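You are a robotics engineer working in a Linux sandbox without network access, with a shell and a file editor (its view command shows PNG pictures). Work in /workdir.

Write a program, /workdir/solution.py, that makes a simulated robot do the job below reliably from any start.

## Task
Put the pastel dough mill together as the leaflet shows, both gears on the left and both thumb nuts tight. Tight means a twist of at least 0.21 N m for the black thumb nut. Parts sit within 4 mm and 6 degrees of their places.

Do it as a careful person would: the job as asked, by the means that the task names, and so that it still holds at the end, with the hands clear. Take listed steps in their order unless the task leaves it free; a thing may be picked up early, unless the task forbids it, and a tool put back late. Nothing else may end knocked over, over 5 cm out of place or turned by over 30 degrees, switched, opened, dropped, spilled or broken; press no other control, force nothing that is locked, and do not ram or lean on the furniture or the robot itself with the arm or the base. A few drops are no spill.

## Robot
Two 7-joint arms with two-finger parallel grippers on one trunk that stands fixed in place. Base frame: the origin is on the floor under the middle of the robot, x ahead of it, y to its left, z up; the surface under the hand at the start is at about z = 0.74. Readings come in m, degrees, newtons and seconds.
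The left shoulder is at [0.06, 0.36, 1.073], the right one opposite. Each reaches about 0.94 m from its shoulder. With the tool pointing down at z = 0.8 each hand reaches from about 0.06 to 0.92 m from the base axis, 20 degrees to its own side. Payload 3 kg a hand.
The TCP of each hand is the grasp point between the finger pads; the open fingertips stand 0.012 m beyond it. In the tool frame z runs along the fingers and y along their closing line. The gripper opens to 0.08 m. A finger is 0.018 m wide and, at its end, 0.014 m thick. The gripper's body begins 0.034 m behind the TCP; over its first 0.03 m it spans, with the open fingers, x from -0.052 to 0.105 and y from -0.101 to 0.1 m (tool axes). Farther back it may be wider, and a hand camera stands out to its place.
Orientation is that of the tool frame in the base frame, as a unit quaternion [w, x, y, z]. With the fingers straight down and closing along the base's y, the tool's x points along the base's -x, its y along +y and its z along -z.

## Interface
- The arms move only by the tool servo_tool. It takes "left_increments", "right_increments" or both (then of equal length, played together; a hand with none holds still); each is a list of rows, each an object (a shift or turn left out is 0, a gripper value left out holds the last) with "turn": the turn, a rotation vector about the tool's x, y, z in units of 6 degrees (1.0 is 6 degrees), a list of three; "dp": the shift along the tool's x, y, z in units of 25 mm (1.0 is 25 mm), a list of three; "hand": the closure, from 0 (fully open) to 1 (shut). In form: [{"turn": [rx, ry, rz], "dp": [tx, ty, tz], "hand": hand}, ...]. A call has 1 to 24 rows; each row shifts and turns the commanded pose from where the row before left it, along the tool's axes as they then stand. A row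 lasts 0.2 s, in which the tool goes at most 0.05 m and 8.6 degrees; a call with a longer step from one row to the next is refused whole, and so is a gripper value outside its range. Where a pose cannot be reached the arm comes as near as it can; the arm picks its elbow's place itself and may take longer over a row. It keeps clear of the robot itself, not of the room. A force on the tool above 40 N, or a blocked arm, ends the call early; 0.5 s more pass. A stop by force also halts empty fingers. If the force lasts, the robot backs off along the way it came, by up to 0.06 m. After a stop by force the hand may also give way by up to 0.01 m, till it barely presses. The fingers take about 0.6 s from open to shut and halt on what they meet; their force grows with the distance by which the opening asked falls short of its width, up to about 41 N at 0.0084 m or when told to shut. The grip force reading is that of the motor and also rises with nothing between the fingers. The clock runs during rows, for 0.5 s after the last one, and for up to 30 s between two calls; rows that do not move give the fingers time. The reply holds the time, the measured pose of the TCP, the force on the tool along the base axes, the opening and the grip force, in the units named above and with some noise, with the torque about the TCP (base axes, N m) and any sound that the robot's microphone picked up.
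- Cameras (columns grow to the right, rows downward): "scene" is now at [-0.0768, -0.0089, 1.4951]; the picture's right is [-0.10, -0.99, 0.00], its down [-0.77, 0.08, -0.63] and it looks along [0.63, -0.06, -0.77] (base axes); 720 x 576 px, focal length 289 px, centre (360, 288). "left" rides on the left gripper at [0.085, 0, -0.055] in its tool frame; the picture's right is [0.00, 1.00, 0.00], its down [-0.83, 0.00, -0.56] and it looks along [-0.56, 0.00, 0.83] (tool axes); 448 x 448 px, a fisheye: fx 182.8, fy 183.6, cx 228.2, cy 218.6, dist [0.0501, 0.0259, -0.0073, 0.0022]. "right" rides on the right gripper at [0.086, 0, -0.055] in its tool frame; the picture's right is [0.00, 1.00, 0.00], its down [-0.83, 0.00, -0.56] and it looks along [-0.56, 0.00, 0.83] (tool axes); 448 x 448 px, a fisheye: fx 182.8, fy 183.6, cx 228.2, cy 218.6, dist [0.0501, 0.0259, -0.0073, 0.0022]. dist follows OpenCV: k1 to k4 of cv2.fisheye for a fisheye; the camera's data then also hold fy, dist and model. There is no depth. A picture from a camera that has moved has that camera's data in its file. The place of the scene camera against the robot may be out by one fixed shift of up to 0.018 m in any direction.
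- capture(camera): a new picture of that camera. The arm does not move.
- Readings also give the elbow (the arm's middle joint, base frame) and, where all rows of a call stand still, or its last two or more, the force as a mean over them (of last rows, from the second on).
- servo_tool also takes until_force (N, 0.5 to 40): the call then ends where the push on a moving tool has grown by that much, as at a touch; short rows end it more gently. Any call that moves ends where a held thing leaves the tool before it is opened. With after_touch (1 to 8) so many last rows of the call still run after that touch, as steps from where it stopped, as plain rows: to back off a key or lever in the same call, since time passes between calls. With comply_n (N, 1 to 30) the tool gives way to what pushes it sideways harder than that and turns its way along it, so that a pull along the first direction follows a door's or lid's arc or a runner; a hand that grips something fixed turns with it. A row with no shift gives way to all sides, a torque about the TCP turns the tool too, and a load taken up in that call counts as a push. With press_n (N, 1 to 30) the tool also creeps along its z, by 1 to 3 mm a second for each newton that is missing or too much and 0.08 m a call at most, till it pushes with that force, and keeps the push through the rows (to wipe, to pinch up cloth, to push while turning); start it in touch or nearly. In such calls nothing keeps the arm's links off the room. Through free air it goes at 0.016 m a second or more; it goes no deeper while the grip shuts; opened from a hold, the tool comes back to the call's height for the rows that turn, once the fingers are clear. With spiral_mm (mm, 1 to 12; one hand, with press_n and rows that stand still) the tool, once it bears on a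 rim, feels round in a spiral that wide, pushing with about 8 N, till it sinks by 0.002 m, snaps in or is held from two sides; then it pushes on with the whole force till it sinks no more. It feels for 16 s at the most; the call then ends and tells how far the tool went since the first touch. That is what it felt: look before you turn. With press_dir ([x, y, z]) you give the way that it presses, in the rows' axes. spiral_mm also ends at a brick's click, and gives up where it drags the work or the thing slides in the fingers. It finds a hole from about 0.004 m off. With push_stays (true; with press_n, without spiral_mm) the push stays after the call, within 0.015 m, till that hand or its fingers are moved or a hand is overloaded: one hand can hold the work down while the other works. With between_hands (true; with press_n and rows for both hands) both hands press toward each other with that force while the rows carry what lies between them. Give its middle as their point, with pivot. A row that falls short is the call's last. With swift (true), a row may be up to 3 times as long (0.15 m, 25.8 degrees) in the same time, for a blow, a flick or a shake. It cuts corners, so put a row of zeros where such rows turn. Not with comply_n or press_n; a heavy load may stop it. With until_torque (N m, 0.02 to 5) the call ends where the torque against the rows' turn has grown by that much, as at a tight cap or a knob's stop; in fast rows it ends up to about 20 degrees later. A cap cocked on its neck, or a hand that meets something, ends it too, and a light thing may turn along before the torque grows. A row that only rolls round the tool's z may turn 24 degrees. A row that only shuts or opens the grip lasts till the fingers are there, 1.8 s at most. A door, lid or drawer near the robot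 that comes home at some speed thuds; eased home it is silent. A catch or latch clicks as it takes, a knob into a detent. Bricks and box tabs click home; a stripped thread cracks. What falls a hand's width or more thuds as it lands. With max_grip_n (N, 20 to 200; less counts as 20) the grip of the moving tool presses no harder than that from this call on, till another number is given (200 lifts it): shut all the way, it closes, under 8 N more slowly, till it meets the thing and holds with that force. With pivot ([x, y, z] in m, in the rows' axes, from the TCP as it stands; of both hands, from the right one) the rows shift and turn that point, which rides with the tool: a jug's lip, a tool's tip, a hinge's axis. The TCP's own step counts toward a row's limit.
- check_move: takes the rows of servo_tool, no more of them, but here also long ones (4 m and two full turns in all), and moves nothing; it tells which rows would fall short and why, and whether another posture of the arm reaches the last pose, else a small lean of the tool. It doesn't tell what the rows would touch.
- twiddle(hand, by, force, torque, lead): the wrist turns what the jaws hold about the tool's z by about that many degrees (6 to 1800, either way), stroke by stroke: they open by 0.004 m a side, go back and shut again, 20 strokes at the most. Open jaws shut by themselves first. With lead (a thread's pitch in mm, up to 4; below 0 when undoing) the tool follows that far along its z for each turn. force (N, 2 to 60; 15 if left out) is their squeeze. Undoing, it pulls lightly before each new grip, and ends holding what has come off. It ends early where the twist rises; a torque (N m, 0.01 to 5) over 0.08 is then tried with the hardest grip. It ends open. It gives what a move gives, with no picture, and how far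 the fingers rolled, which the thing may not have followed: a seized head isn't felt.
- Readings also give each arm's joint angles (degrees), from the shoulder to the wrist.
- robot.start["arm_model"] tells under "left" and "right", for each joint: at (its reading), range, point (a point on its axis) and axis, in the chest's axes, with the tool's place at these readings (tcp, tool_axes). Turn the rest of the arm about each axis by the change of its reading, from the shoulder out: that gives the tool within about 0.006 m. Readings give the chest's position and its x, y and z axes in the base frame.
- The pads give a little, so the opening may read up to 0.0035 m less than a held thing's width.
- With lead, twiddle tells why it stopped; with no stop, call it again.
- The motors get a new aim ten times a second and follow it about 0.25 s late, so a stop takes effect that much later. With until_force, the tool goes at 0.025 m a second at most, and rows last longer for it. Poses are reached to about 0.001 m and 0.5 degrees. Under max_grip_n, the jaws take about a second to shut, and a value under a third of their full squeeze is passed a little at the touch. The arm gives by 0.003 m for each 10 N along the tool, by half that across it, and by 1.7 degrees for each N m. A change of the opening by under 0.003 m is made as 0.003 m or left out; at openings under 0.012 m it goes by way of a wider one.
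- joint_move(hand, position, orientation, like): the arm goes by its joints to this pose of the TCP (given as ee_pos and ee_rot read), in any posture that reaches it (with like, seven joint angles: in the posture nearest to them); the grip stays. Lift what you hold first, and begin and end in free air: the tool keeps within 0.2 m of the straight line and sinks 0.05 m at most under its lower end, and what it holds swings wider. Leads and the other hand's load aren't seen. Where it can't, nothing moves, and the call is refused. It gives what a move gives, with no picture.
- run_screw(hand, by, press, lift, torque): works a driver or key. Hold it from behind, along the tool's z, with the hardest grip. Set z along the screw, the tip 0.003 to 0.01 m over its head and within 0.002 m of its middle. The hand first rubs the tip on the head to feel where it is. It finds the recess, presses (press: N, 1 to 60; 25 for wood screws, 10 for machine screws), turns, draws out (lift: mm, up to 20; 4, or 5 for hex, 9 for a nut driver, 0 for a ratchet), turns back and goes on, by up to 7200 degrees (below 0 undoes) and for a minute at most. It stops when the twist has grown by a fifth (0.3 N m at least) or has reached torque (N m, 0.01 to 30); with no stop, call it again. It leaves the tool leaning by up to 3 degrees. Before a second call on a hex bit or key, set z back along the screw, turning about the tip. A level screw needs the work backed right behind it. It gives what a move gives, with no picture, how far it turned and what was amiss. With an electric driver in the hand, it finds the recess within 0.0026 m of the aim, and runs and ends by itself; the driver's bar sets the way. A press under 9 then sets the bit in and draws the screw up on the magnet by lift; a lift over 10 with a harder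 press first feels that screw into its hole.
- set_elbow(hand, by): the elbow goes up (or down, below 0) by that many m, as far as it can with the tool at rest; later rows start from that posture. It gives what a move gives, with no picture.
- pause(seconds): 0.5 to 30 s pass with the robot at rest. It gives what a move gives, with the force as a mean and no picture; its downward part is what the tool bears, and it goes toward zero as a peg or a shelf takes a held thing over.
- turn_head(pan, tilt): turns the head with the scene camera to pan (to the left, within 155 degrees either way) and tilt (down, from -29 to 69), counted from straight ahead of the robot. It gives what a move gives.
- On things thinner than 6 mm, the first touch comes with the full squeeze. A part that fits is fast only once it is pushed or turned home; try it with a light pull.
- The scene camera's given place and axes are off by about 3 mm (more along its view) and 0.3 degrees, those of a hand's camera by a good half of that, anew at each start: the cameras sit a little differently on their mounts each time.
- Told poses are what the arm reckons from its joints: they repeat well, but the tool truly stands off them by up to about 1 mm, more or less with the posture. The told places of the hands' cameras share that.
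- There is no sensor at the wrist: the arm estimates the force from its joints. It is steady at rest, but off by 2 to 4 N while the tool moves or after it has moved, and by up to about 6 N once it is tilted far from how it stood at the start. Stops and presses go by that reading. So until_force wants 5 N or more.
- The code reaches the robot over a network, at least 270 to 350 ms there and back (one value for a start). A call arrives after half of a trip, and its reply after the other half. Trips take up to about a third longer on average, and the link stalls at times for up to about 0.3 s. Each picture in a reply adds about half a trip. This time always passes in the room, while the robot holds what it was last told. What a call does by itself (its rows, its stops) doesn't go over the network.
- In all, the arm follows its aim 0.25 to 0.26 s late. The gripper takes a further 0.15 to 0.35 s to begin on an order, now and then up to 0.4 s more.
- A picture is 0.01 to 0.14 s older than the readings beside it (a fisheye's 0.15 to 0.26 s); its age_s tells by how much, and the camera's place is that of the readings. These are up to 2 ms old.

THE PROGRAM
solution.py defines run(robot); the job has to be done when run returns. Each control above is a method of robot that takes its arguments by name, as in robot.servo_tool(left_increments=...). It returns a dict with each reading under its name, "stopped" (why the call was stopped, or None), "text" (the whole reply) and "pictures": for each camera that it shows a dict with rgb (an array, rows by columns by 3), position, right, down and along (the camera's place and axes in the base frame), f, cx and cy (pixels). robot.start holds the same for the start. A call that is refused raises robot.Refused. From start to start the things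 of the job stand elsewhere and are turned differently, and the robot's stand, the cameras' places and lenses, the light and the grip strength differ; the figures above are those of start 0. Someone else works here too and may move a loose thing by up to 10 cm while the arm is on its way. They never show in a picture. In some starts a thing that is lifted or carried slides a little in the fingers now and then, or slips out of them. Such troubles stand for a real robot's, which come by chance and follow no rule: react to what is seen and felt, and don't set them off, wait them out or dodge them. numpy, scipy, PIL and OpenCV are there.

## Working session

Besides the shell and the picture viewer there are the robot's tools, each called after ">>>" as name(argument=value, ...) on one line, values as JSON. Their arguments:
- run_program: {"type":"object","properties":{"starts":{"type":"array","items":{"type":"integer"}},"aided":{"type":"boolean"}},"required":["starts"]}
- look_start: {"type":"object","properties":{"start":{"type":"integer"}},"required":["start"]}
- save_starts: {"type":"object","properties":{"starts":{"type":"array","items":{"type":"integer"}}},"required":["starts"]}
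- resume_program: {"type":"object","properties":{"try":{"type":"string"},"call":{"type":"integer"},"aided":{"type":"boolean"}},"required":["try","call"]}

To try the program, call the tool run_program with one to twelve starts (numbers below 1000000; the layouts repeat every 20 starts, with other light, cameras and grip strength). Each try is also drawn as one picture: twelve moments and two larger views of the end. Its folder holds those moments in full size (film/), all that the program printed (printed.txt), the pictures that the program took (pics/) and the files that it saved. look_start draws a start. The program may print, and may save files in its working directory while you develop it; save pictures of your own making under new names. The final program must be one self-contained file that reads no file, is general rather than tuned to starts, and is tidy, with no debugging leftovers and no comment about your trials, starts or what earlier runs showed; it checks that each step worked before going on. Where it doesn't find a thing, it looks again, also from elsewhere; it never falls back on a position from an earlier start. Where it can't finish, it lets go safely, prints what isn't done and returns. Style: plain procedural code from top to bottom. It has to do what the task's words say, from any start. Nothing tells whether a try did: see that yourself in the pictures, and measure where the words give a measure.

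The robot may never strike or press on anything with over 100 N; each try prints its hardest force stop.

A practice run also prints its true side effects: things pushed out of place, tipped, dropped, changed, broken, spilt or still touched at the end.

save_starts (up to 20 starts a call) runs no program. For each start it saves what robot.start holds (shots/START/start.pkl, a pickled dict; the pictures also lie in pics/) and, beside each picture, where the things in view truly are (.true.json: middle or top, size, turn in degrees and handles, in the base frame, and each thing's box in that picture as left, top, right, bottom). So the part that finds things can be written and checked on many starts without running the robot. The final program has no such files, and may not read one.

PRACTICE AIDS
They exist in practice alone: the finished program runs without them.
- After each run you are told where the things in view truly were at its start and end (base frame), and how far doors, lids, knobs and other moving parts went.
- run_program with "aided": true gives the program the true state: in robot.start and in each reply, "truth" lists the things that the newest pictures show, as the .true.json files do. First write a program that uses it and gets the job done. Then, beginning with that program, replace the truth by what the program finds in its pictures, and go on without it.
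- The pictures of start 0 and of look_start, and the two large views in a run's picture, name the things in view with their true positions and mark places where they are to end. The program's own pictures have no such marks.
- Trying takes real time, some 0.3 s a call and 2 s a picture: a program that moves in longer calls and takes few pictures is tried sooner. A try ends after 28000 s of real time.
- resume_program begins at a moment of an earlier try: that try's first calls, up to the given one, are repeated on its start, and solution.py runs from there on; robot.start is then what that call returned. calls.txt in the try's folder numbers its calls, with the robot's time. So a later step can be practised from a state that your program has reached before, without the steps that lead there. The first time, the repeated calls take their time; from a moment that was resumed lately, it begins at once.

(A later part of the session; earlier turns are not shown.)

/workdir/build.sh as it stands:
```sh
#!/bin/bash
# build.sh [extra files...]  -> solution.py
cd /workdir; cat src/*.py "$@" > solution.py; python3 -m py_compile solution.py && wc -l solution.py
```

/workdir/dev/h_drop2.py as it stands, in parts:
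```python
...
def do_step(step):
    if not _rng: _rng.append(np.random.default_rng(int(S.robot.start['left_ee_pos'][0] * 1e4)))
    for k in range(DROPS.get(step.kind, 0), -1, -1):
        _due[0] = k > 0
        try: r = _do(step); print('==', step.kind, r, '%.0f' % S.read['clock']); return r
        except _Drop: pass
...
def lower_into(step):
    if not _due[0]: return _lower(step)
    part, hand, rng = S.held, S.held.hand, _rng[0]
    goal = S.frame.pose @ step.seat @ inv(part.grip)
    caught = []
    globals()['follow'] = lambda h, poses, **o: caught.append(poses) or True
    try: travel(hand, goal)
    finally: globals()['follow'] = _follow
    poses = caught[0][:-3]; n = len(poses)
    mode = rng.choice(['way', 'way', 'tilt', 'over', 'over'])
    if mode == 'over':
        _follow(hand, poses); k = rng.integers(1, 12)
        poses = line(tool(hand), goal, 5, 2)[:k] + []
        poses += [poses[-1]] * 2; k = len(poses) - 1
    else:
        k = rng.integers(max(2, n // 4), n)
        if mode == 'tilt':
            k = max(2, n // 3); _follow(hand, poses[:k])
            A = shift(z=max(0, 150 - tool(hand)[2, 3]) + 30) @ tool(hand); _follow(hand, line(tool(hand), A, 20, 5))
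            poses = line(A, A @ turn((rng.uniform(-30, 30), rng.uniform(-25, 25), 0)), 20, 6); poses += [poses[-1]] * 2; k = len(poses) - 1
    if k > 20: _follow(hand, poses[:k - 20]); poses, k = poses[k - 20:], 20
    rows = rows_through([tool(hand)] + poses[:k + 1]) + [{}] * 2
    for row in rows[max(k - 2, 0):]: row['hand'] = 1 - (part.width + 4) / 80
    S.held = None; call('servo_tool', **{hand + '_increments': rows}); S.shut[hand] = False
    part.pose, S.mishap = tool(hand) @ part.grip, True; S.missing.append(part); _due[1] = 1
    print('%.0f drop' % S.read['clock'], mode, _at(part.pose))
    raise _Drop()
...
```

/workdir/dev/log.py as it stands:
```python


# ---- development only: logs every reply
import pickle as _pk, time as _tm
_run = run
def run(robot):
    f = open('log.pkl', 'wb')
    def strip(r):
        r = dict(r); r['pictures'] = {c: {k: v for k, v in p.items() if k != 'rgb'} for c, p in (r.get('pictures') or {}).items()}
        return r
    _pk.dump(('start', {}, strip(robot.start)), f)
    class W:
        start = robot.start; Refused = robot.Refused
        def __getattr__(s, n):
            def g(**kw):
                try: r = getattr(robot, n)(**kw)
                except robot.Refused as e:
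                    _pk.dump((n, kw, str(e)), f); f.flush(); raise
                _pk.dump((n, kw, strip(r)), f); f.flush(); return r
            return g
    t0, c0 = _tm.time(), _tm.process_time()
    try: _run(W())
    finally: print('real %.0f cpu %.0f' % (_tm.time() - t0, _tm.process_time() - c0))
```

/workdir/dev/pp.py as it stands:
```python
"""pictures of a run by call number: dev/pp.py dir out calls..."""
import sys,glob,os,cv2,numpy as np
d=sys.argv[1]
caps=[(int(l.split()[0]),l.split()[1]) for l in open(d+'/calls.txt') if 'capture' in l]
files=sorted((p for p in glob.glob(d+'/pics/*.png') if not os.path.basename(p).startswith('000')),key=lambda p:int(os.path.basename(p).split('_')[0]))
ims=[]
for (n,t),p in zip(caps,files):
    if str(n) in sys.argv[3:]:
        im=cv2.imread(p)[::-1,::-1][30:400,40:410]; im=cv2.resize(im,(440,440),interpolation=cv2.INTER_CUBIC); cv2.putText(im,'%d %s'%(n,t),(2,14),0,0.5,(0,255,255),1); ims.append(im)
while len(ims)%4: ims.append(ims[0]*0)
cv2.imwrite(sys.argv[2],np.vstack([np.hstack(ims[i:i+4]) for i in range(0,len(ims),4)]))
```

>>> run_program(starts=[124,125,126,127,128,129,130,131,132,133,134,135])

```text
start 124: the program ran to its end; ended at 1351 s after 486 calls; force stops 0; side effects: none; picture: runs/046_start124/film.png
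truly, at the start (base frame, m): flour pan middle [0.511, 0.312, 0.751], turned -130.0 degrees; bottom bearing middle [0.629, 0.053, 0.751], turned -97.0 degrees; bottom bearing middle [0.408, 0.21, 0.751], turned -28.0 degrees; hand wheel roller middle [0.677, -0.085, 0.769], turned 25.0 degrees; spacer block middle [0.285, -0.051, 0.761], turned 20.0 degrees; spacer block middle [0.627, 0.407, 0.761], turned -89.0 degrees; plain roller middle [0.431, -0.277, 0.78], turned -88.0 degrees; top bearing middle [0.344, 0.215, 0.761], turned 79.0 degrees; top bearing middle [0.337, 0.281, 0.761], turned 119.0 degrees; top plate middle [0.374, 0.045, 0.758], turned -108.0 degrees; black thumb nut middle [0.398, -0.144, 0.752], turned -172.0 degrees; black thumb nut middle [0.308, -0.134, 0.752], turned -136.0 degrees; leaflet middle [0.815, 0.24, 0.873], turned -97.0 degrees; roller rest middle [0.471, -0.282, 0.761], turned -88.0 degrees; wooden rest middle [0.374, 0.045, 0.747], turned -108.0 degrees
truly, at the end (base frame, m): flour pan middle [0.509, -0.001, 0.759], turned -90.0 degrees; bottom bearing middle [0.508, -0.075, 0.791], turned 90.0 degrees; hand wheel roller middle [0.509, -0.017, 0.802], turned -90.0 degrees; spacer block middle [0.508, 0.075, 0.823], turned -90.0 degrees; spacer block middle [0.508, -0.075, 0.823], turned -90.0 degrees; plain roller middle [0.508, 0.006, 0.844], turned -90.0 degrees; top bearing middle [0.508, 0.075, 0.865], turned 90.0 degrees; top bearing middle [0.508, -0.075, 0.865], turned -91.0 degrees; top plate middle [0.507, 0.0, 0.872], turned -90.0 degrees; black thumb nut middle [0.486, 0.075, 0.888], turned -175.0 degrees; black thumb nut middle [0.53, -0.075, 0.888], turned -164.0 degrees
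At 113 s, the hand touched something on its way to the flour pan.
At 674 s, the top bearing has turned in the fingers.
The thumb nut bears a twist of 0.39 N m.
The thumb nut bears a twist of 0.39 N m.
The mill is together.

start 125: the program ran to its end; ended at 1241 s after 451 calls; force stops 0; side effects: none; picture: runs/046_start125/film.png
truly, at the start (base frame, m): flour pan middle [0.5, 0.249, 0.751], turned 178.0 degrees; bottom bearing middle [0.399, 0.362, 0.751], turned 27.0 degrees; bottom bearing middle [0.526, 0.449, 0.751], turned 129.0 degrees; hand wheel roller middle [0.626, -0.039, 0.769], turned 41.0 degrees; spacer block middle [0.342, 0.372, 0.761], turned -20.0 degrees; spacer block middle [0.367, 0.184, 0.761], turned -80.0 degrees; plain roller middle [0.403, -0.244, 0.78], turned -83.0 degrees; top bearing middle [0.382, 0.236, 0.761], turned -131.0 degrees; top bearing middle [0.64, 0.285, 0.761], turned 27.0 degrees; top plate middle [0.367, 0.035, 0.758], turned -91.0 degrees; black thumb nut middle [0.291, -0.085, 0.752], turned 3.0 degrees; black thumb nut middle [0.31, -0.162, 0.752], turned -60.0 degrees; leaflet middle [0.824, 0.336, 0.873], turned -101.0 degrees; roller rest middle [0.444, -0.246, 0.761], turned -83.0 degrees
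truly, at the end (base frame, m): flour pan middle [0.509, 0.05, 0.759], turned 90.0 degrees; bottom bearing middle [0.508, -0.025, 0.791], turned 90.0 degrees; hand wheel roller middle [0.509, 0.033, 0.802], turned -90.0 degrees; spacer block middle [0.508, -0.025, 0.823], turned -90.0 degrees; spacer block middle [0.508, 0.125, 0.823], turned -90.0 degrees; plain roller middle [0.509, 0.057, 0.844], turned -90.0 degrees; top bearing middle [0.508, 0.125, 0.865], turned 90.0 degrees; top bearing middle [0.508, -0.025, 0.865], turned 89.0 degrees; top plate middle [0.507, 0.05, 0.872], turned -90.0 degrees; black thumb nut middle [0.486, 0.125, 0.888], turned -151.0 degrees; black thumb nut middle [0.53, -0.025, 0.888], turned 146.0 degrees
The thumb nut bears a twist of 0.37 N m.
The thumb nut bears a twist of 0.53 N m.
The mill is together.

start 126: the program ran to its end; ended at 1250 s after 472 calls; force stops 0; side effects: none; picture: runs/046_start126/film.png
truly, at the start (base frame, m): flour pan middle [0.524, 0.367, 0.751], turned 61.0 degrees; bottom bearing middle [0.787, 0.058, 0.751], turned -36.0 degrees; bottom bearing middle [0.519, 0.27, 0.751], turned 133.0 degrees; hand wheel roller middle [0.682, -0.239, 0.78], turned -55.0 degrees; spacer block middle [0.605, 0.212, 0.761], turned 173.0 degrees; spacer block middle [0.448, 0.02, 0.761], turned -112.0 degrees; plain roller middle [0.602, -0.265, 0.78], turned -55.0 degrees; top bearing middle [0.649, 0.378, 0.761], turned -170.0 degrees; top bearing middle [0.637, 0.281, 0.761], turned -68.0 degrees; top plate middle [0.525, 0.05, 0.758], turned -90.0 degrees; black thumb nut middle [0.487, -0.193, 0.752], turned -178.0 degrees; black thumb nut middle [0.471, -0.299, 0.752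], turned -115.0 degrees; roller rest middle [0.639, -0.248, 0.761], turned -55.0 degrees; wooden rest middle [0.525, 0.05, 0.747], turned -90.0 degrees
truly, at the end (base frame, m): flour pan middle [0.659, 0.05, 0.759], turned -89.0 degrees; bottom bearing middle [0.658, -0.025, 0.791], turned 90.0 degrees; hand wheel roller middle [0.658, 0.033, 0.802], turned -90.0 degrees; spacer block middle [0.658, 0.125, 0.823], turned 90.0 degrees; spacer block middle [0.658, -0.026, 0.823], turned 90.0 degrees; plain roller middle [0.658, 0.058, 0.844], turned -90.0 degrees; top bearing middle [0.658, -0.025, 0.865], turned 91.0 degrees; top bearing middle [0.658, 0.124, 0.865], turned -90.0 degrees; top plate middle [0.658, 0.049, 0.872], turned -90.0 degrees; black thumb nut middle [0.636, 0.125, 0.888], turned -71.0 degrees; black thumb nut middle [0.68, -0.025, 0.888], turned 75.0 degrees
The thumb nut bears a twist of 0.32 N m.
The thumb nut bears a twist of 0.63 N m.
The mill is together.

start 127: the program ran to its end; ended at 1255 s after 472 calls; force stops 0; side effects: none; picture: runs/046_start127/film.png
truly, at the start (base frame, m): flour pan middle [0.574, 0.37, 0.751], turned 100.0 degrees; bottom bearing middle [0.557, 0.214, 0.751], turned 99.0 degrees; bottom bearing middle [0.511, 0.265, 0.751], turned -175.0 degrees; hand wheel roller middle [0.646, -0.269, 0.78], turned -106.0 degrees; spacer block middle [0.485, 0.367, 0.761], turned 150.0 degrees; spacer block middle [0.626, 0.211, 0.761], turned -103.0 degrees; plain roller middle [0.576, -0.225, 0.78], turned -106.0 degrees; top bearing middle [0.365, 0.237, 0.761], turned 103.0 degrees; top bearing middle [0.422, 0.219, 0.761], turned -140.0 degrees; top plate middle [0.424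, 0.086, 0.758], turned -85.0 degrees; black thumb nut middle [0.47, -0.094, 0.752], turned 169.0 degrees; black thumb nut middle [0.432, -0.211, 0.752], turned -148.0 degrees; leaflet middle [0.809, 0.326, 0.873], turned -90.0 degrees; roller rest middle [0.613, -0.242, 0.761], turned -106.0 degrees; wooden rest middle [0.424, 0.086, 0.747], turned -85.0 degrees
truly, at the end (base frame, m): flour pan middle [0.558, 0.051, 0.759], turned 90.0 degrees; bottom bearing middle [0.558, -0.025, 0.791], turned -90.0 degrees; hand wheel roller middle [0.559, 0.034, 0.802], turned -90.0 degrees; spacer block middle [0.558, -0.025, 0.823], turned -90.0 degrees; spacer block middle [0.559, 0.125, 0.823], turned 90.0 degrees; plain roller middle [0.559, 0.056, 0.844], turned -90.0 degrees; top bearing middle [0.558, -0.025, 0.865], turned -90.0 degrees; top bearing middle [0.558, 0.125, 0.865], turned 91.0 degrees; top plate middle [0.559, 0.051, 0.872], turned -90.0 degrees; black thumb nut middle [0.536, 0.125, 0.888], turned -75.0 degrees; black thumb nut middle [0.58, -0.025, 0.888], turned -173.0 degrees
The thumb nut bears a twist of 0.54 N m.
The thumb nut bears a twist of 0.46 N m.
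The mill is together.

start 128: the program ran to its end; ended at 1424 s after 538 calls; force stops 0; side effects: none; picture: runs/046_start128/film.png
truly, at the start (base frame, m): flour pan middle [0.736, 0.403, 0.751], turned -37.0 degrees; bottom bearing middle [0.616, 0.481, 0.751], turned 93.0 degrees; bottom bearing middle [0.738, -0.03, 0.751], turned 34.0 degrees; hand wheel roller middle [0.712, -0.195, 0.78], turned -83.0 degrees; spacer block middle [0.411, 0.235, 0.761], turned 51.0 degrees; spacer block middle [0.59, 0.225, 0.761], turned -147.0 degrees; plain roller middle [0.629, -0.182, 0.78], turned -83.0 degrees; top bearing middle [0.66, 0.228, 0.761], turned -53.0 degrees; top bearing middle [0.427, 0.334, 0.761], turned -80.0 degrees; top plate middle [0.439, 0.024, 0.758], turned -80.0 degrees; black thumb nut middle [0.511, -0.149, 0.752], turned 81.0 degrees; black thumb nut middle [0.458, -0.239, 0.752], turned 72.0 degrees; roller rest middle [0.67, -0.184, 0.761], turned -83.0 degrees; wooden rest middle [0.439, 0.024, 0.747], turned -80.0 degrees
truly, at the end (base frame, m): flour pan middle [0.608, 0.051, 0.759], turned -90.0 degrees; bottom bearing middle [0.608, -0.025, 0.791], turned -90.0 degrees; hand wheel roller middle [0.608, 0.033, 0.802], turned -90.0 degrees; spacer block middle [0.608, -0.025, 0.823], turned -90.0 degrees; spacer block middle [0.609, 0.124, 0.823], turned -90.0 degrees; plain roller middle [0.609, 0.057, 0.844], turned -90.0 degrees; top bearing middle [0.608, 0.124, 0.865], turned -89.0 degrees; top bearing middle [0.608, -0.025, 0.865], turned 90.0 degrees; top plate middle [0.608, 0.05, 0.872], turned -90.0 degrees; black thumb nut middle [0.586, 0.125, 0.888], turned -104.0 degrees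; black thumb nut middle [0.63, -0.025, 0.888], turned -88.0 degrees
At 188 s, the bottom bearing slipped out of the fingers.
At 236 s, the bottom bearing slipped out of the fingers.
At 768 s, the top bearing slipped out of the fingers.
The thumb nut bears a twist of 0.26 N m.
The thumb nut bears a twist of 0.46 N m.
The mill is together.

start 129: the program ran to its end; ended at 1227 s after 453 calls; force stops 0; side effects: none; picture: runs/046_start129/film.png
truly, at the start (base frame, m): flour pan middle [0.395, 0.261, 0.751], turned -107.0 degrees; bottom bearing middle [0.603, 0.264, 0.751], turned 80.0 degrees; bottom bearing middle [0.524, 0.321, 0.751], turned -104.0 degrees; hand wheel roller middle [0.776, -0.096, 0.769], turned -124.0 degrees; spacer block middle [0.341, 0.112, 0.761], turned 110.0 degrees; spacer block middle [0.62, 0.154, 0.761], turned 93.0 degrees; plain roller middle [0.509, -0.3, 0.78], turned -96.0 degrees; top bearing middle [0.498, 0.269, 0.761], turned 173.0 degrees; top bearing middle [0.557, 0.46, 0.761], turned -102.0 degrees; top plate middle [0.424, 0.038, 0.758], turned -101.0 degrees; black thumb nut middle [0.457, -0.161, 0.752], turned -79.0 degrees; black thumb nut middle [0.402, -0.17, 0.752], turned -12.0 degrees; roller rest middle [0.548, -0.31, 0.761], turned -96.0 degrees; leaflet middle [0.849, 0.285, 0.873], turned -83.0 degrees; wooden rest middle [0.424, 0.038, 0.747], turned -101.0 degrees
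truly, at the end (base frame, m): flour pan middle [0.557, -0.001, 0.759], turned -90.0 degrees; bottom bearing middle [0.558, -0.075, 0.791], turned -90.0 degrees; hand wheel roller middle [0.559, -0.018, 0.802], turned -90.0 degrees; spacer block middle [0.558, -0.075, 0.823], turned 90.0 degrees; spacer block middle [0.558, 0.075, 0.823], turned 90.0 degrees; plain roller middle [0.558, 0.006, 0.844], turned -90.0 degrees; top bearing middle [0.558, 0.075, 0.865], turned -89.0 degrees; top bearing middle [0.558, -0.076, 0.865], turned -90.0 degrees; top plate middle [0.559, 0.0, 0.872], turned -90.0 degrees; black thumb nut middle [0.536, 0.075, 0.888], turned -86.0 degrees; black thumb nut middle [0.58, -0.075, 0.888], turned -177.0 degrees
The thumb nut bears a twist of 0.43 N m.
The thumb nut bears a twist of 0.48 N m.
The mill is together.

start 130: the program ran to its end; ended at 1284 s after 489 calls; force stops 0; side effects: none; picture: runs/046_start130/film.png
truly, at the start (base frame, m): flour pan middle [0.5, 0.148, 0.751], turned 112.0 degrees; bottom bearing middle [0.28, 0.181, 0.751], turned -126.0 degrees; bottom bearing middle [0.391, 0.24, 0.751], turned -124.0 degrees; hand wheel roller middle [0.619, -0.145, 0.769], turned 77.0 degrees; spacer block middle [0.598, 0.098, 0.761], turned -1.0 degrees; spacer block middle [0.353, 0.392, 0.761], turned 162.0 degrees; plain roller middle [0.398, -0.309, 0.78], turned -90.0 degrees; top bearing middle [0.387, 0.185, 0.761], turned -177.0 degrees; top bearing middle [0.341, 0.05, 0.761], turned 120.0 degrees; top plate middle [0.322, -0.084, 0.758], turned -78.0 degrees; black thumb nut middle [0.266, -0.261, 0.752], turned -26.0 degrees; black thumb nut middle [0.364, -0.438, 0.752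], turned 84.0 degrees; leaflet middle [0.751, 0.267, 0.873], turned -84.0 degrees; roller rest middle [0.438, -0.315, 0.761], turned -90.0 degrees
truly, at the end (base frame, m): flour pan middle [0.458, -0.051, 0.759], turned 89.0 degrees; bottom bearing middle [0.458, -0.125, 0.791], turned -90.0 degrees; hand wheel roller middle [0.458, -0.067, 0.802], turned -90.0 degrees; spacer block middle [0.458, -0.125, 0.823], turned -90.0 degrees; spacer block middle [0.458, 0.025, 0.823], turned 90.0 degrees; plain roller middle [0.458, -0.043, 0.844], turned -90.0 degrees; top bearing middle [0.458, -0.125, 0.865], turned 90.0 degrees; top bearing middle [0.458, 0.025, 0.865], turned 90.0 degrees; top plate middle [0.459, -0.051, 0.872], turned -90.0 degrees; black thumb nut middle [0.436, 0.025, 0.888], turned 102.0 degrees; black thumb nut middle [0.48, -0.125, 0.888], turned 138.0 degrees
The thumb nut bears a twist of 0.35 N m.
The thumb nut bears a twist of 0.28 N m.
The mill is together.

start 131: the program ran to its end; ended at 1449 s after 532 calls; force stops 0; side effects: none; picture: runs/046_start131/film.png
truly, at the start (base frame, m): flour pan middle [0.656, 0.33, 0.751], turned -144.0 degrees; bottom bearing middle [0.454, 0.088, 0.751], turned -116.0 degrees; bottom bearing middle [0.61, 0.184, 0.751], turned 80.0 degrees; hand wheel roller middle [0.778, -0.106, 0.769], turned -173.0 degrees; spacer block middle [0.711, 0.231, 0.761], turned 167.0 degrees; spacer block middle [0.456, 0.276, 0.761], turned -81.0 degrees; plain roller middle [0.577, -0.29, 0.78], turned -97.0 degrees; top bearing middle [0.481, 0.354, 0.761], turned -59.0 degrees; top bearing middle [0.528, 0.176, 0.761], turned 155.0 degrees; top plate middle [0.482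, -0.071, 0.758], turned -92.0 degrees; black thumb nut middle [0.463, -0.23, 0.752], turned 90.0 degrees; black thumb nut middle [0.471, -0.381, 0.752], turned 27.0 degrees; roller rest middle [0.616, -0.301, 0.761], turned -97.0 degrees; leaflet middle [0.905, 0.277, 0.873], turned -99.0 degrees; wooden rest middle [0.482, -0.071, 0.747], turned -92.0 degrees
truly, at the end (base frame, m): flour pan middle [0.607, 0.0, 0.759], turned 90.0 degrees; bottom bearing middle [0.608, -0.075, 0.791], turned 90.0 degrees; hand wheel roller middle [0.608, -0.016, 0.802], turned -90.0 degrees; spacer block middle [0.608, 0.075, 0.823], turned 90.0 degrees; spacer block middle [0.608, -0.076, 0.823], turned -90.0 degrees; plain roller middle [0.608, 0.007, 0.844], turned -90.0 degrees; top bearing middle [0.608, -0.075, 0.865], turned 90.0 degrees; top bearing middle [0.608, 0.075, 0.865], turned 91.0 degrees; top plate middle [0.609, 0.0, 0.872], turned -90.0 degrees; black thumb nut middle [0.586, 0.075, 0.888], turned -138.0 degrees; black thumb nut middle [0.63, -0.075, 0.888], turned 144.0 degrees
At 281 s, the bottom bearing slipped out of the fingers.
At 830 s, the top plate slipped out of the fingers.
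The thumb nut bears a twist of 0.60 N m.
The thumb nut bears a twist of 0.45 N m.
The mill is together.

start 132: the program ran to its end; ended at 1590 s after 596 calls; force stops 0; side effects: none; picture: runs/046_start132/film.png
truly, at the start (base frame, m): flour pan middle [0.46, 0.236, 0.751], turned 28.0 degrees; bottom bearing middle [0.484, 0.141, 0.751], turned -35.0 degrees; bottom bearing middle [0.338, 0.105, 0.751], turned -53.0 degrees; hand wheel roller middle [0.677, -0.348, 0.769], turned 66.0 degrees; spacer block middle [0.252, 0.102, 0.761], turned -43.0 degrees; spacer block middle [0.327, 0.245, 0.761], turned 24.0 degrees; plain roller middle [0.389, -0.315, 0.78], turned -91.0 degrees; top bearing middle [0.582, 0.122, 0.761], turned 91.0 degrees; top bearing middle [0.3, 0.312, 0.761], turned -81.0 degrees; top plate middle [0.287, -0.075, 0.758], turned -108.0 degrees; black thumb nut middle [0.272, -0.323, 0.752], turned 102.0 degrees; black thumb nut middle [0.317, -0.236, 0.752], turned 13.0 degrees; roller rest middle [0.429, -0.322, 0.761], turned -91.0 degrees; leaflet middle [0.766, 0.14, 0.873], turned -86.0 degrees; wooden rest middle [0.287, -0.075, 0.747], turned -108.0 degrees
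truly, at the end (base frame, m): flour pan middle [0.457, -0.049, 0.759], turned 90.0 degrees; hand wheel roller middle [0.459, -0.067, 0.802], turned -90.0 degrees; spacer block middle [0.458, 0.025, 0.823], turned 90.0 degrees; spacer block middle [0.458, -0.125, 0.823], turned -90.0 degrees; plain roller middle [0.458, -0.042, 0.844], turned -90.0 degrees; top bearing middle [0.458, 0.025, 0.865], turned 90.0 degrees; top bearing middle [0.458, -0.125, 0.865], turned 91.0 degrees; top plate middle [0.458, -0.049, 0.872], turned -90.0 degrees; black thumb nut middle [0.48, -0.125, 0.888], turned 167.0 degrees; black thumb nut middle [0.436, 0.025, 0.888], turned -167.0 degrees; roller rest middle [0.429, -0.322, 0.761], turned -91.0 degrees
The thumb nut bears a twist of 0.61 N m.
The thumb nut bears a twist of 0.89 N m.
The mill is together.

start 133: the program ran to its end; ended at 1294 s after 474 calls; force stops 0; side effects: none; picture: runs/046_start133/film.png
truly, at the start (base frame, m): flour pan middle [0.507, 0.357, 0.751], turned 90.0 degrees; bottom bearing middle [0.686, -0.1, 0.751], turned 62.0 degrees; bottom bearing middle [0.363, 0.146, 0.751], turned 68.0 degrees; hand wheel roller middle [0.67, -0.267, 0.769], turned 75.0 degrees; spacer block middle [0.557, 0.186, 0.761], turned 114.0 degrees; spacer block middle [0.531, 0.105, 0.761], turned 158.0 degrees; plain roller middle [0.466, -0.322, 0.78], turned -81.0 degrees; top bearing middle [0.339, 0.05, 0.761], turned 14.0 degrees; top bearing middle [0.643, 0.068, 0.761], turned 53.0 degrees; top plate middle [0.419, -0.05, 0.758], turned -100.0 degrees; black thumb nut middle [0.39, -0.355, 0.752], turned -52.0 degrees; black thumb nut middle [0.369, -0.436, 0.752], turned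 -137.0 degrees; roller rest middle [0.506, -0.322, 0.761], turned -81.0 degrees; leaflet middle [0.801, 0.213, 0.873], turned -92.0 degrees; wooden rest middle [0.419, -0.05, 0.747], turned -100.0 degrees
truly, at the end (base frame, m): flour pan middle [0.558, -0.1, 0.759], turned 90.0 degrees; bottom bearing middle [0.558, -0.175, 0.791], turned 91.0 degrees; bottom bearing middle [0.558, -0.025, 0.791], turned 90.0 degrees; hand wheel roller middle [0.558, -0.118, 0.802], turned -90.0 degrees; spacer block middle [0.558, -0.175, 0.823], turned 90.0 degrees; spacer block middle [0.558, -0.025, 0.823], turned 90.0 degrees; plain roller middle [0.558, -0.094, 0.844], turned -90.0 degrees; top bearing middle [0.558, -0.175, 0.865], turned -90.0 degrees; top bearing middle [0.558, -0.025, 0.865], turned -90.0 degrees; top plate middle [0.558, -0.1, 0.872], turned -90.0 degrees; black thumb nut middle [0.536, -0.025, 0.888], turned 13.0 degrees; black thumb nut middle [0.58, -0.175, 0.888], turned -97.0 degrees
The thumb nut bears a twist of 0.53 N m.
The thumb nut bears a twist of 0.58 N m.
The mill is together.

start 134: the program ran to its end; ended at 1288 s after 505 calls; force stops 0; side effects: none; picture: runs/046_start134/film.png
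truly, at the start (base frame, m): flour pan middle [0.61, -0.112, 0.751], turned -175.0 degrees; bottom bearing middle [0.391, 0.323, 0.751], turned -105.0 degrees; bottom bearing middle [0.403, 0.215, 0.751], turned -77.0 degrees; hand wheel roller middle [0.597, -0.298, 0.769], turned -106.0 degrees; spacer block middle [0.485, 0.251, 0.761], turned 8.0 degrees; spacer block middle [0.382, 0.104, 0.761], turned -87.0 degrees; plain roller middle [0.388, -0.278, 0.78], turned -78.0 degrees; top bearing middle [0.457, 0.3, 0.761], turned 75.0 degrees; top bearing middle [0.563, 0.317, 0.761], turned 136.0 degrees; top plate middle [0.301, -0.029, 0.758], turned -76.0 degrees; black thumb nut middle [0.296, -0.268, 0.752], turned -163.0 degrees; black thumb nut middle [0.266, -0.344, 0.752], turned -151.0 degrees; roller rest middle [0.429, -0.276, 0.761], turned -78.0 degrees; wooden rest middle [0.301, -0.029, 0.747], turned -76.0 degrees
truly, at the end (base frame, m): flour pan middle [0.458, -0.051, 0.759], turned 90.0 degrees; hand wheel roller middle [0.458, -0.068, 0.802], turned -90.0 degrees; spacer block middle [0.458, -0.125, 0.823], turned -90.0 degrees; spacer block middle [0.458, 0.025, 0.823], turned -90.0 degrees; plain roller middle [0.458, -0.042, 0.844], turned -90.0 degrees; top bearing middle [0.458, 0.025, 0.865], turned 91.0 degrees; top bearing middle [0.458, -0.125, 0.865], turned 91.0 degrees; top plate middle [0.458, -0.05, 0.872], turned -90.0 degrees; black thumb nut middle [0.436, 0.025, 0.888], turned -29.0 degrees; black thumb nut middle [0.48, -0.125, 0.888], turned -35.0 degrees
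At 728 s, the fingers did not get the thumb nut as planned.
The thumb nut bears a twist of 0.35 N m.
The thumb nut bears a twist of 0.42 N m.
The mill is together.

start 135: the program ran to its end; ended at 1226 s after 452 calls; force stops 0; side effects: none; picture: runs/046_start135/film.png
truly, at the start (base frame, m): flour pan middle [0.559, 0.28, 0.751], turned 174.0 degrees; bottom bearing middle [0.564, 0.111, 0.751], turned 130.0 degrees; bottom bearing middle [0.425, 0.214, 0.751], turned -146.0 degrees; hand wheel roller middle [0.722, -0.333, 0.773], turned -155.0 degrees; spacer block middle [0.673, 0.204, 0.761], turned -132.0 degrees; spacer block middle [0.361, 0.284, 0.761], turned -46.0 degrees; plain roller middle [0.562, -0.374, 0.78], turned -69.0 degrees; top bearing middle [0.463, 0.116, 0.761], turned -46.0 degrees; top bearing middle [0.395, 0.126, 0.761], turned 110.0 degrees; top plate middle [0.39, -0.059, 0.758], turned -80.0 degrees; black thumb nut middle [0.45, -0.233, 0.752], turned -92.0 degrees; black thumb nut middle [0.432, -0.42, 0.752], turned -24.0 degrees; roller rest middle [0.602, -0.366, 0.761], turned -69.0 degrees
truly, at the end (base frame, m): flour pan middle [0.559, -0.049, 0.759], turned 90.0 degrees; bottom bearing middle [0.558, -0.124, 0.791], turned -90.0 degrees; hand wheel roller middle [0.559, -0.066, 0.802], turned -90.0 degrees; spacer block middle [0.558, 0.026, 0.823], turned -90.0 degrees; spacer block middle [0.558, -0.125, 0.823], turned -90.0 degrees; plain roller middle [0.558, -0.043, 0.844], turned -90.0 degrees; top bearing middle [0.558, 0.025, 0.865], turned -90.0 degrees; top bearing middle [0.558, -0.125, 0.865], turned 91.0 degrees; top plate middle [0.559, -0.049, 0.872],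 turned -90.0 degrees; black thumb nut middle [0.536, 0.025, 0.888], turned 92.0 degrees; black thumb nut middle [0.58, -0.125, 0.888], turned 37.0 degrees
The thumb nut bears a twist of 0.35 N m.
The thumb nut bears a twist of 0.63 N m.
The mill is together.
```

```bash
cd /workdir; awk '$2>95 && $2<120' runs/046_start124/calls.txt; awk '$2>705 && $2<735' runs/046_start134/calls.txt
```

```text
31 99.1 s servo_tool
32 99.5 s capture
33 101.2 s servo_tool
34 105.4 s servo_tool
35 105.7 s capture
36 110.1 s servo_tool
37 112.8 s servo_tool
38 115.5 s servo_tool
39 117.6 s servo_tool
40 117.9 s capture
329 707.1 s servo_tool
330 707.4 s capture
331 708.6 s check_move
332 712.1 s servo_tool
333 712.4 s capture
334 714.0 s servo_tool
335 718.1 s servo_tool
336 718.4 s capture
337 721.1 s servo_tool
338 723.5 s servo_tool
339 725.0 s servo_tool
340 726.4 s servo_tool
341 727.8 s servo_tool
342 728.2 s capture
343 730.1 s servo_tool
344 732.7 s servo_tool
345 734.6 s servo_tool
346 734.9 s capture
```

View /workdir/runs/046_start132/film.png

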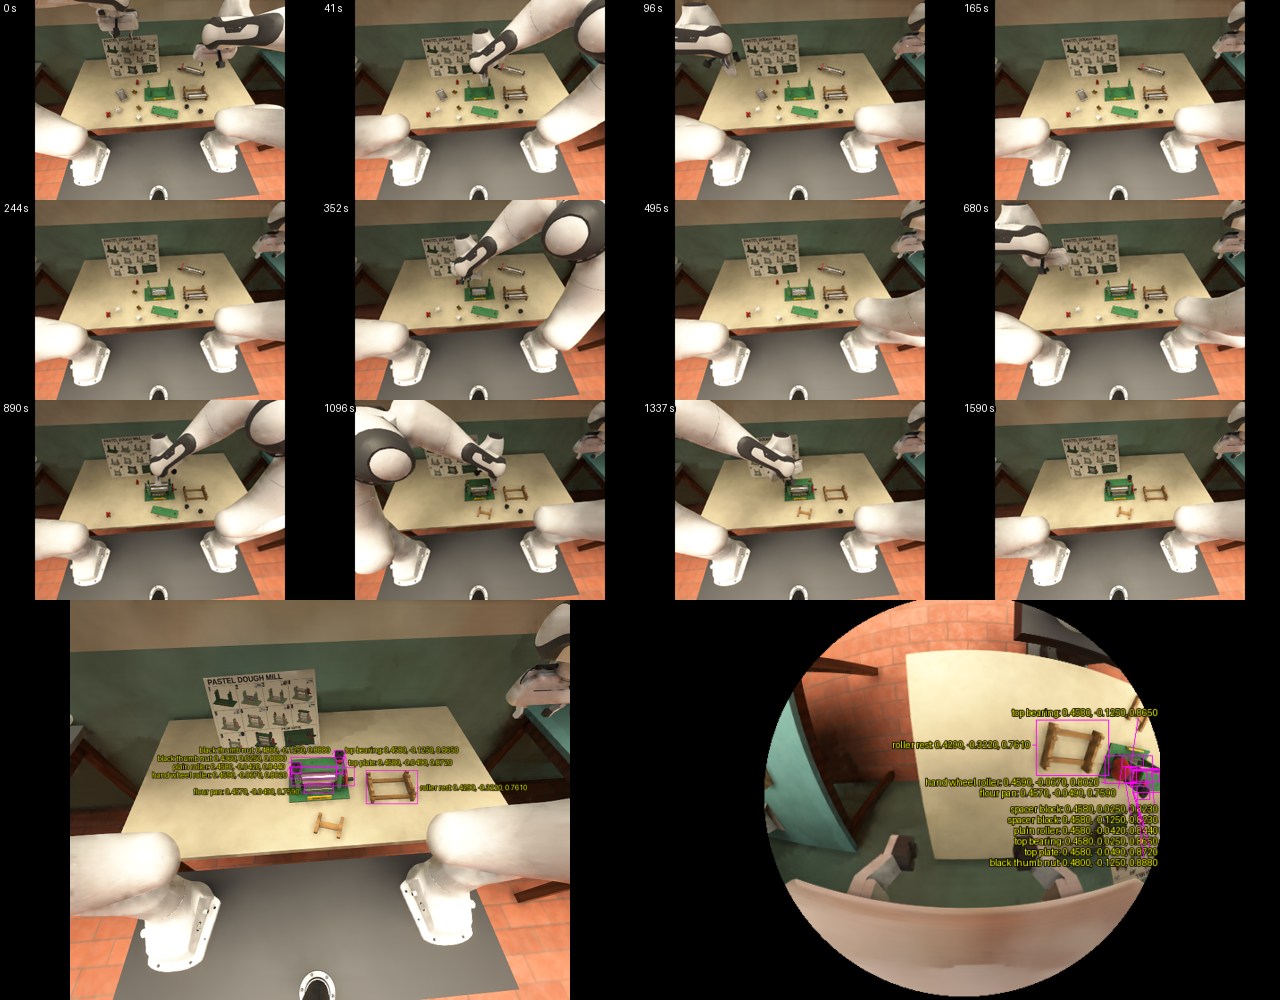

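```bash
cd /workdir && python3 dev/pp.py runs/046_start124 /tmp/p1.png 32 35 40 42 && python3 dev/pp.py runs/046_start134 /tmp/p2.png 333 336 342 346 && python3 -c "
import cv2,numpy as np
a=np.vstack([cv2.imread('/tmp/p1.png'),cv2.imread('/tmp/p2.png')]); cv2.imwrite('/tmp/o.png',cv2.resize(a,None,fx=.8,fy=.8,interpolation=cv2.INTER_AREA))"
```

```text
(no output)
```

View /tmp/o.png

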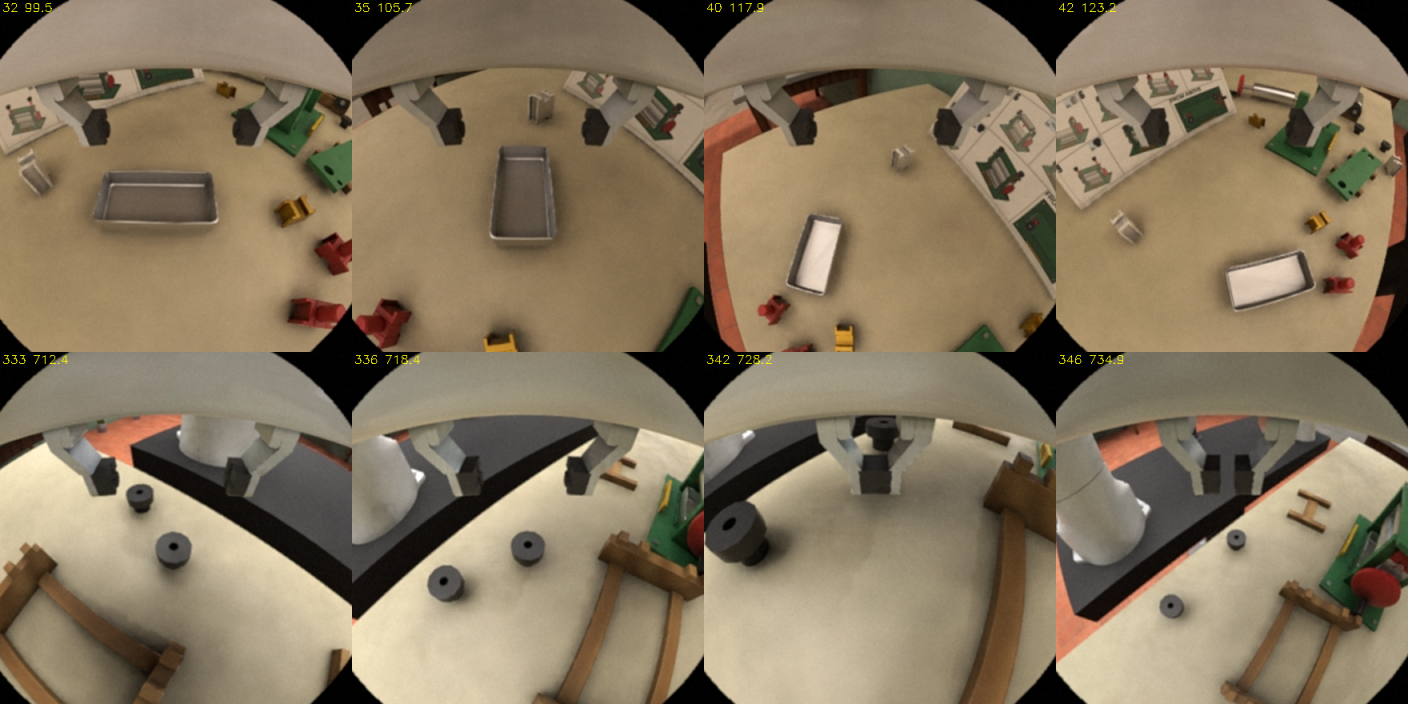

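```bash
cd /workdir && sed -e "s/^DROPS = .*/DROPS = {'hand wheel roller': 2, 'plain roller': 2, 'top plate': 2}/" -e "s/^STEPS\[:\] = .*/STEPS[:] = STEPS[:10]/" -e "s/\['way', 'way', 'tilt', 'over', 'over'\]/['way', 'way', 'way', 'over']/" -e "s/print('==', step.kind, r, '%.0f' % S.read\['clock'\]); return r/step.kind in DROPS and print('==', r); return r/" dev/h_drop2.py > dev/h_drop3.py && ./build.sh dev/log.py dev/h_drop3.py
```

```text
1672 solution.py
```

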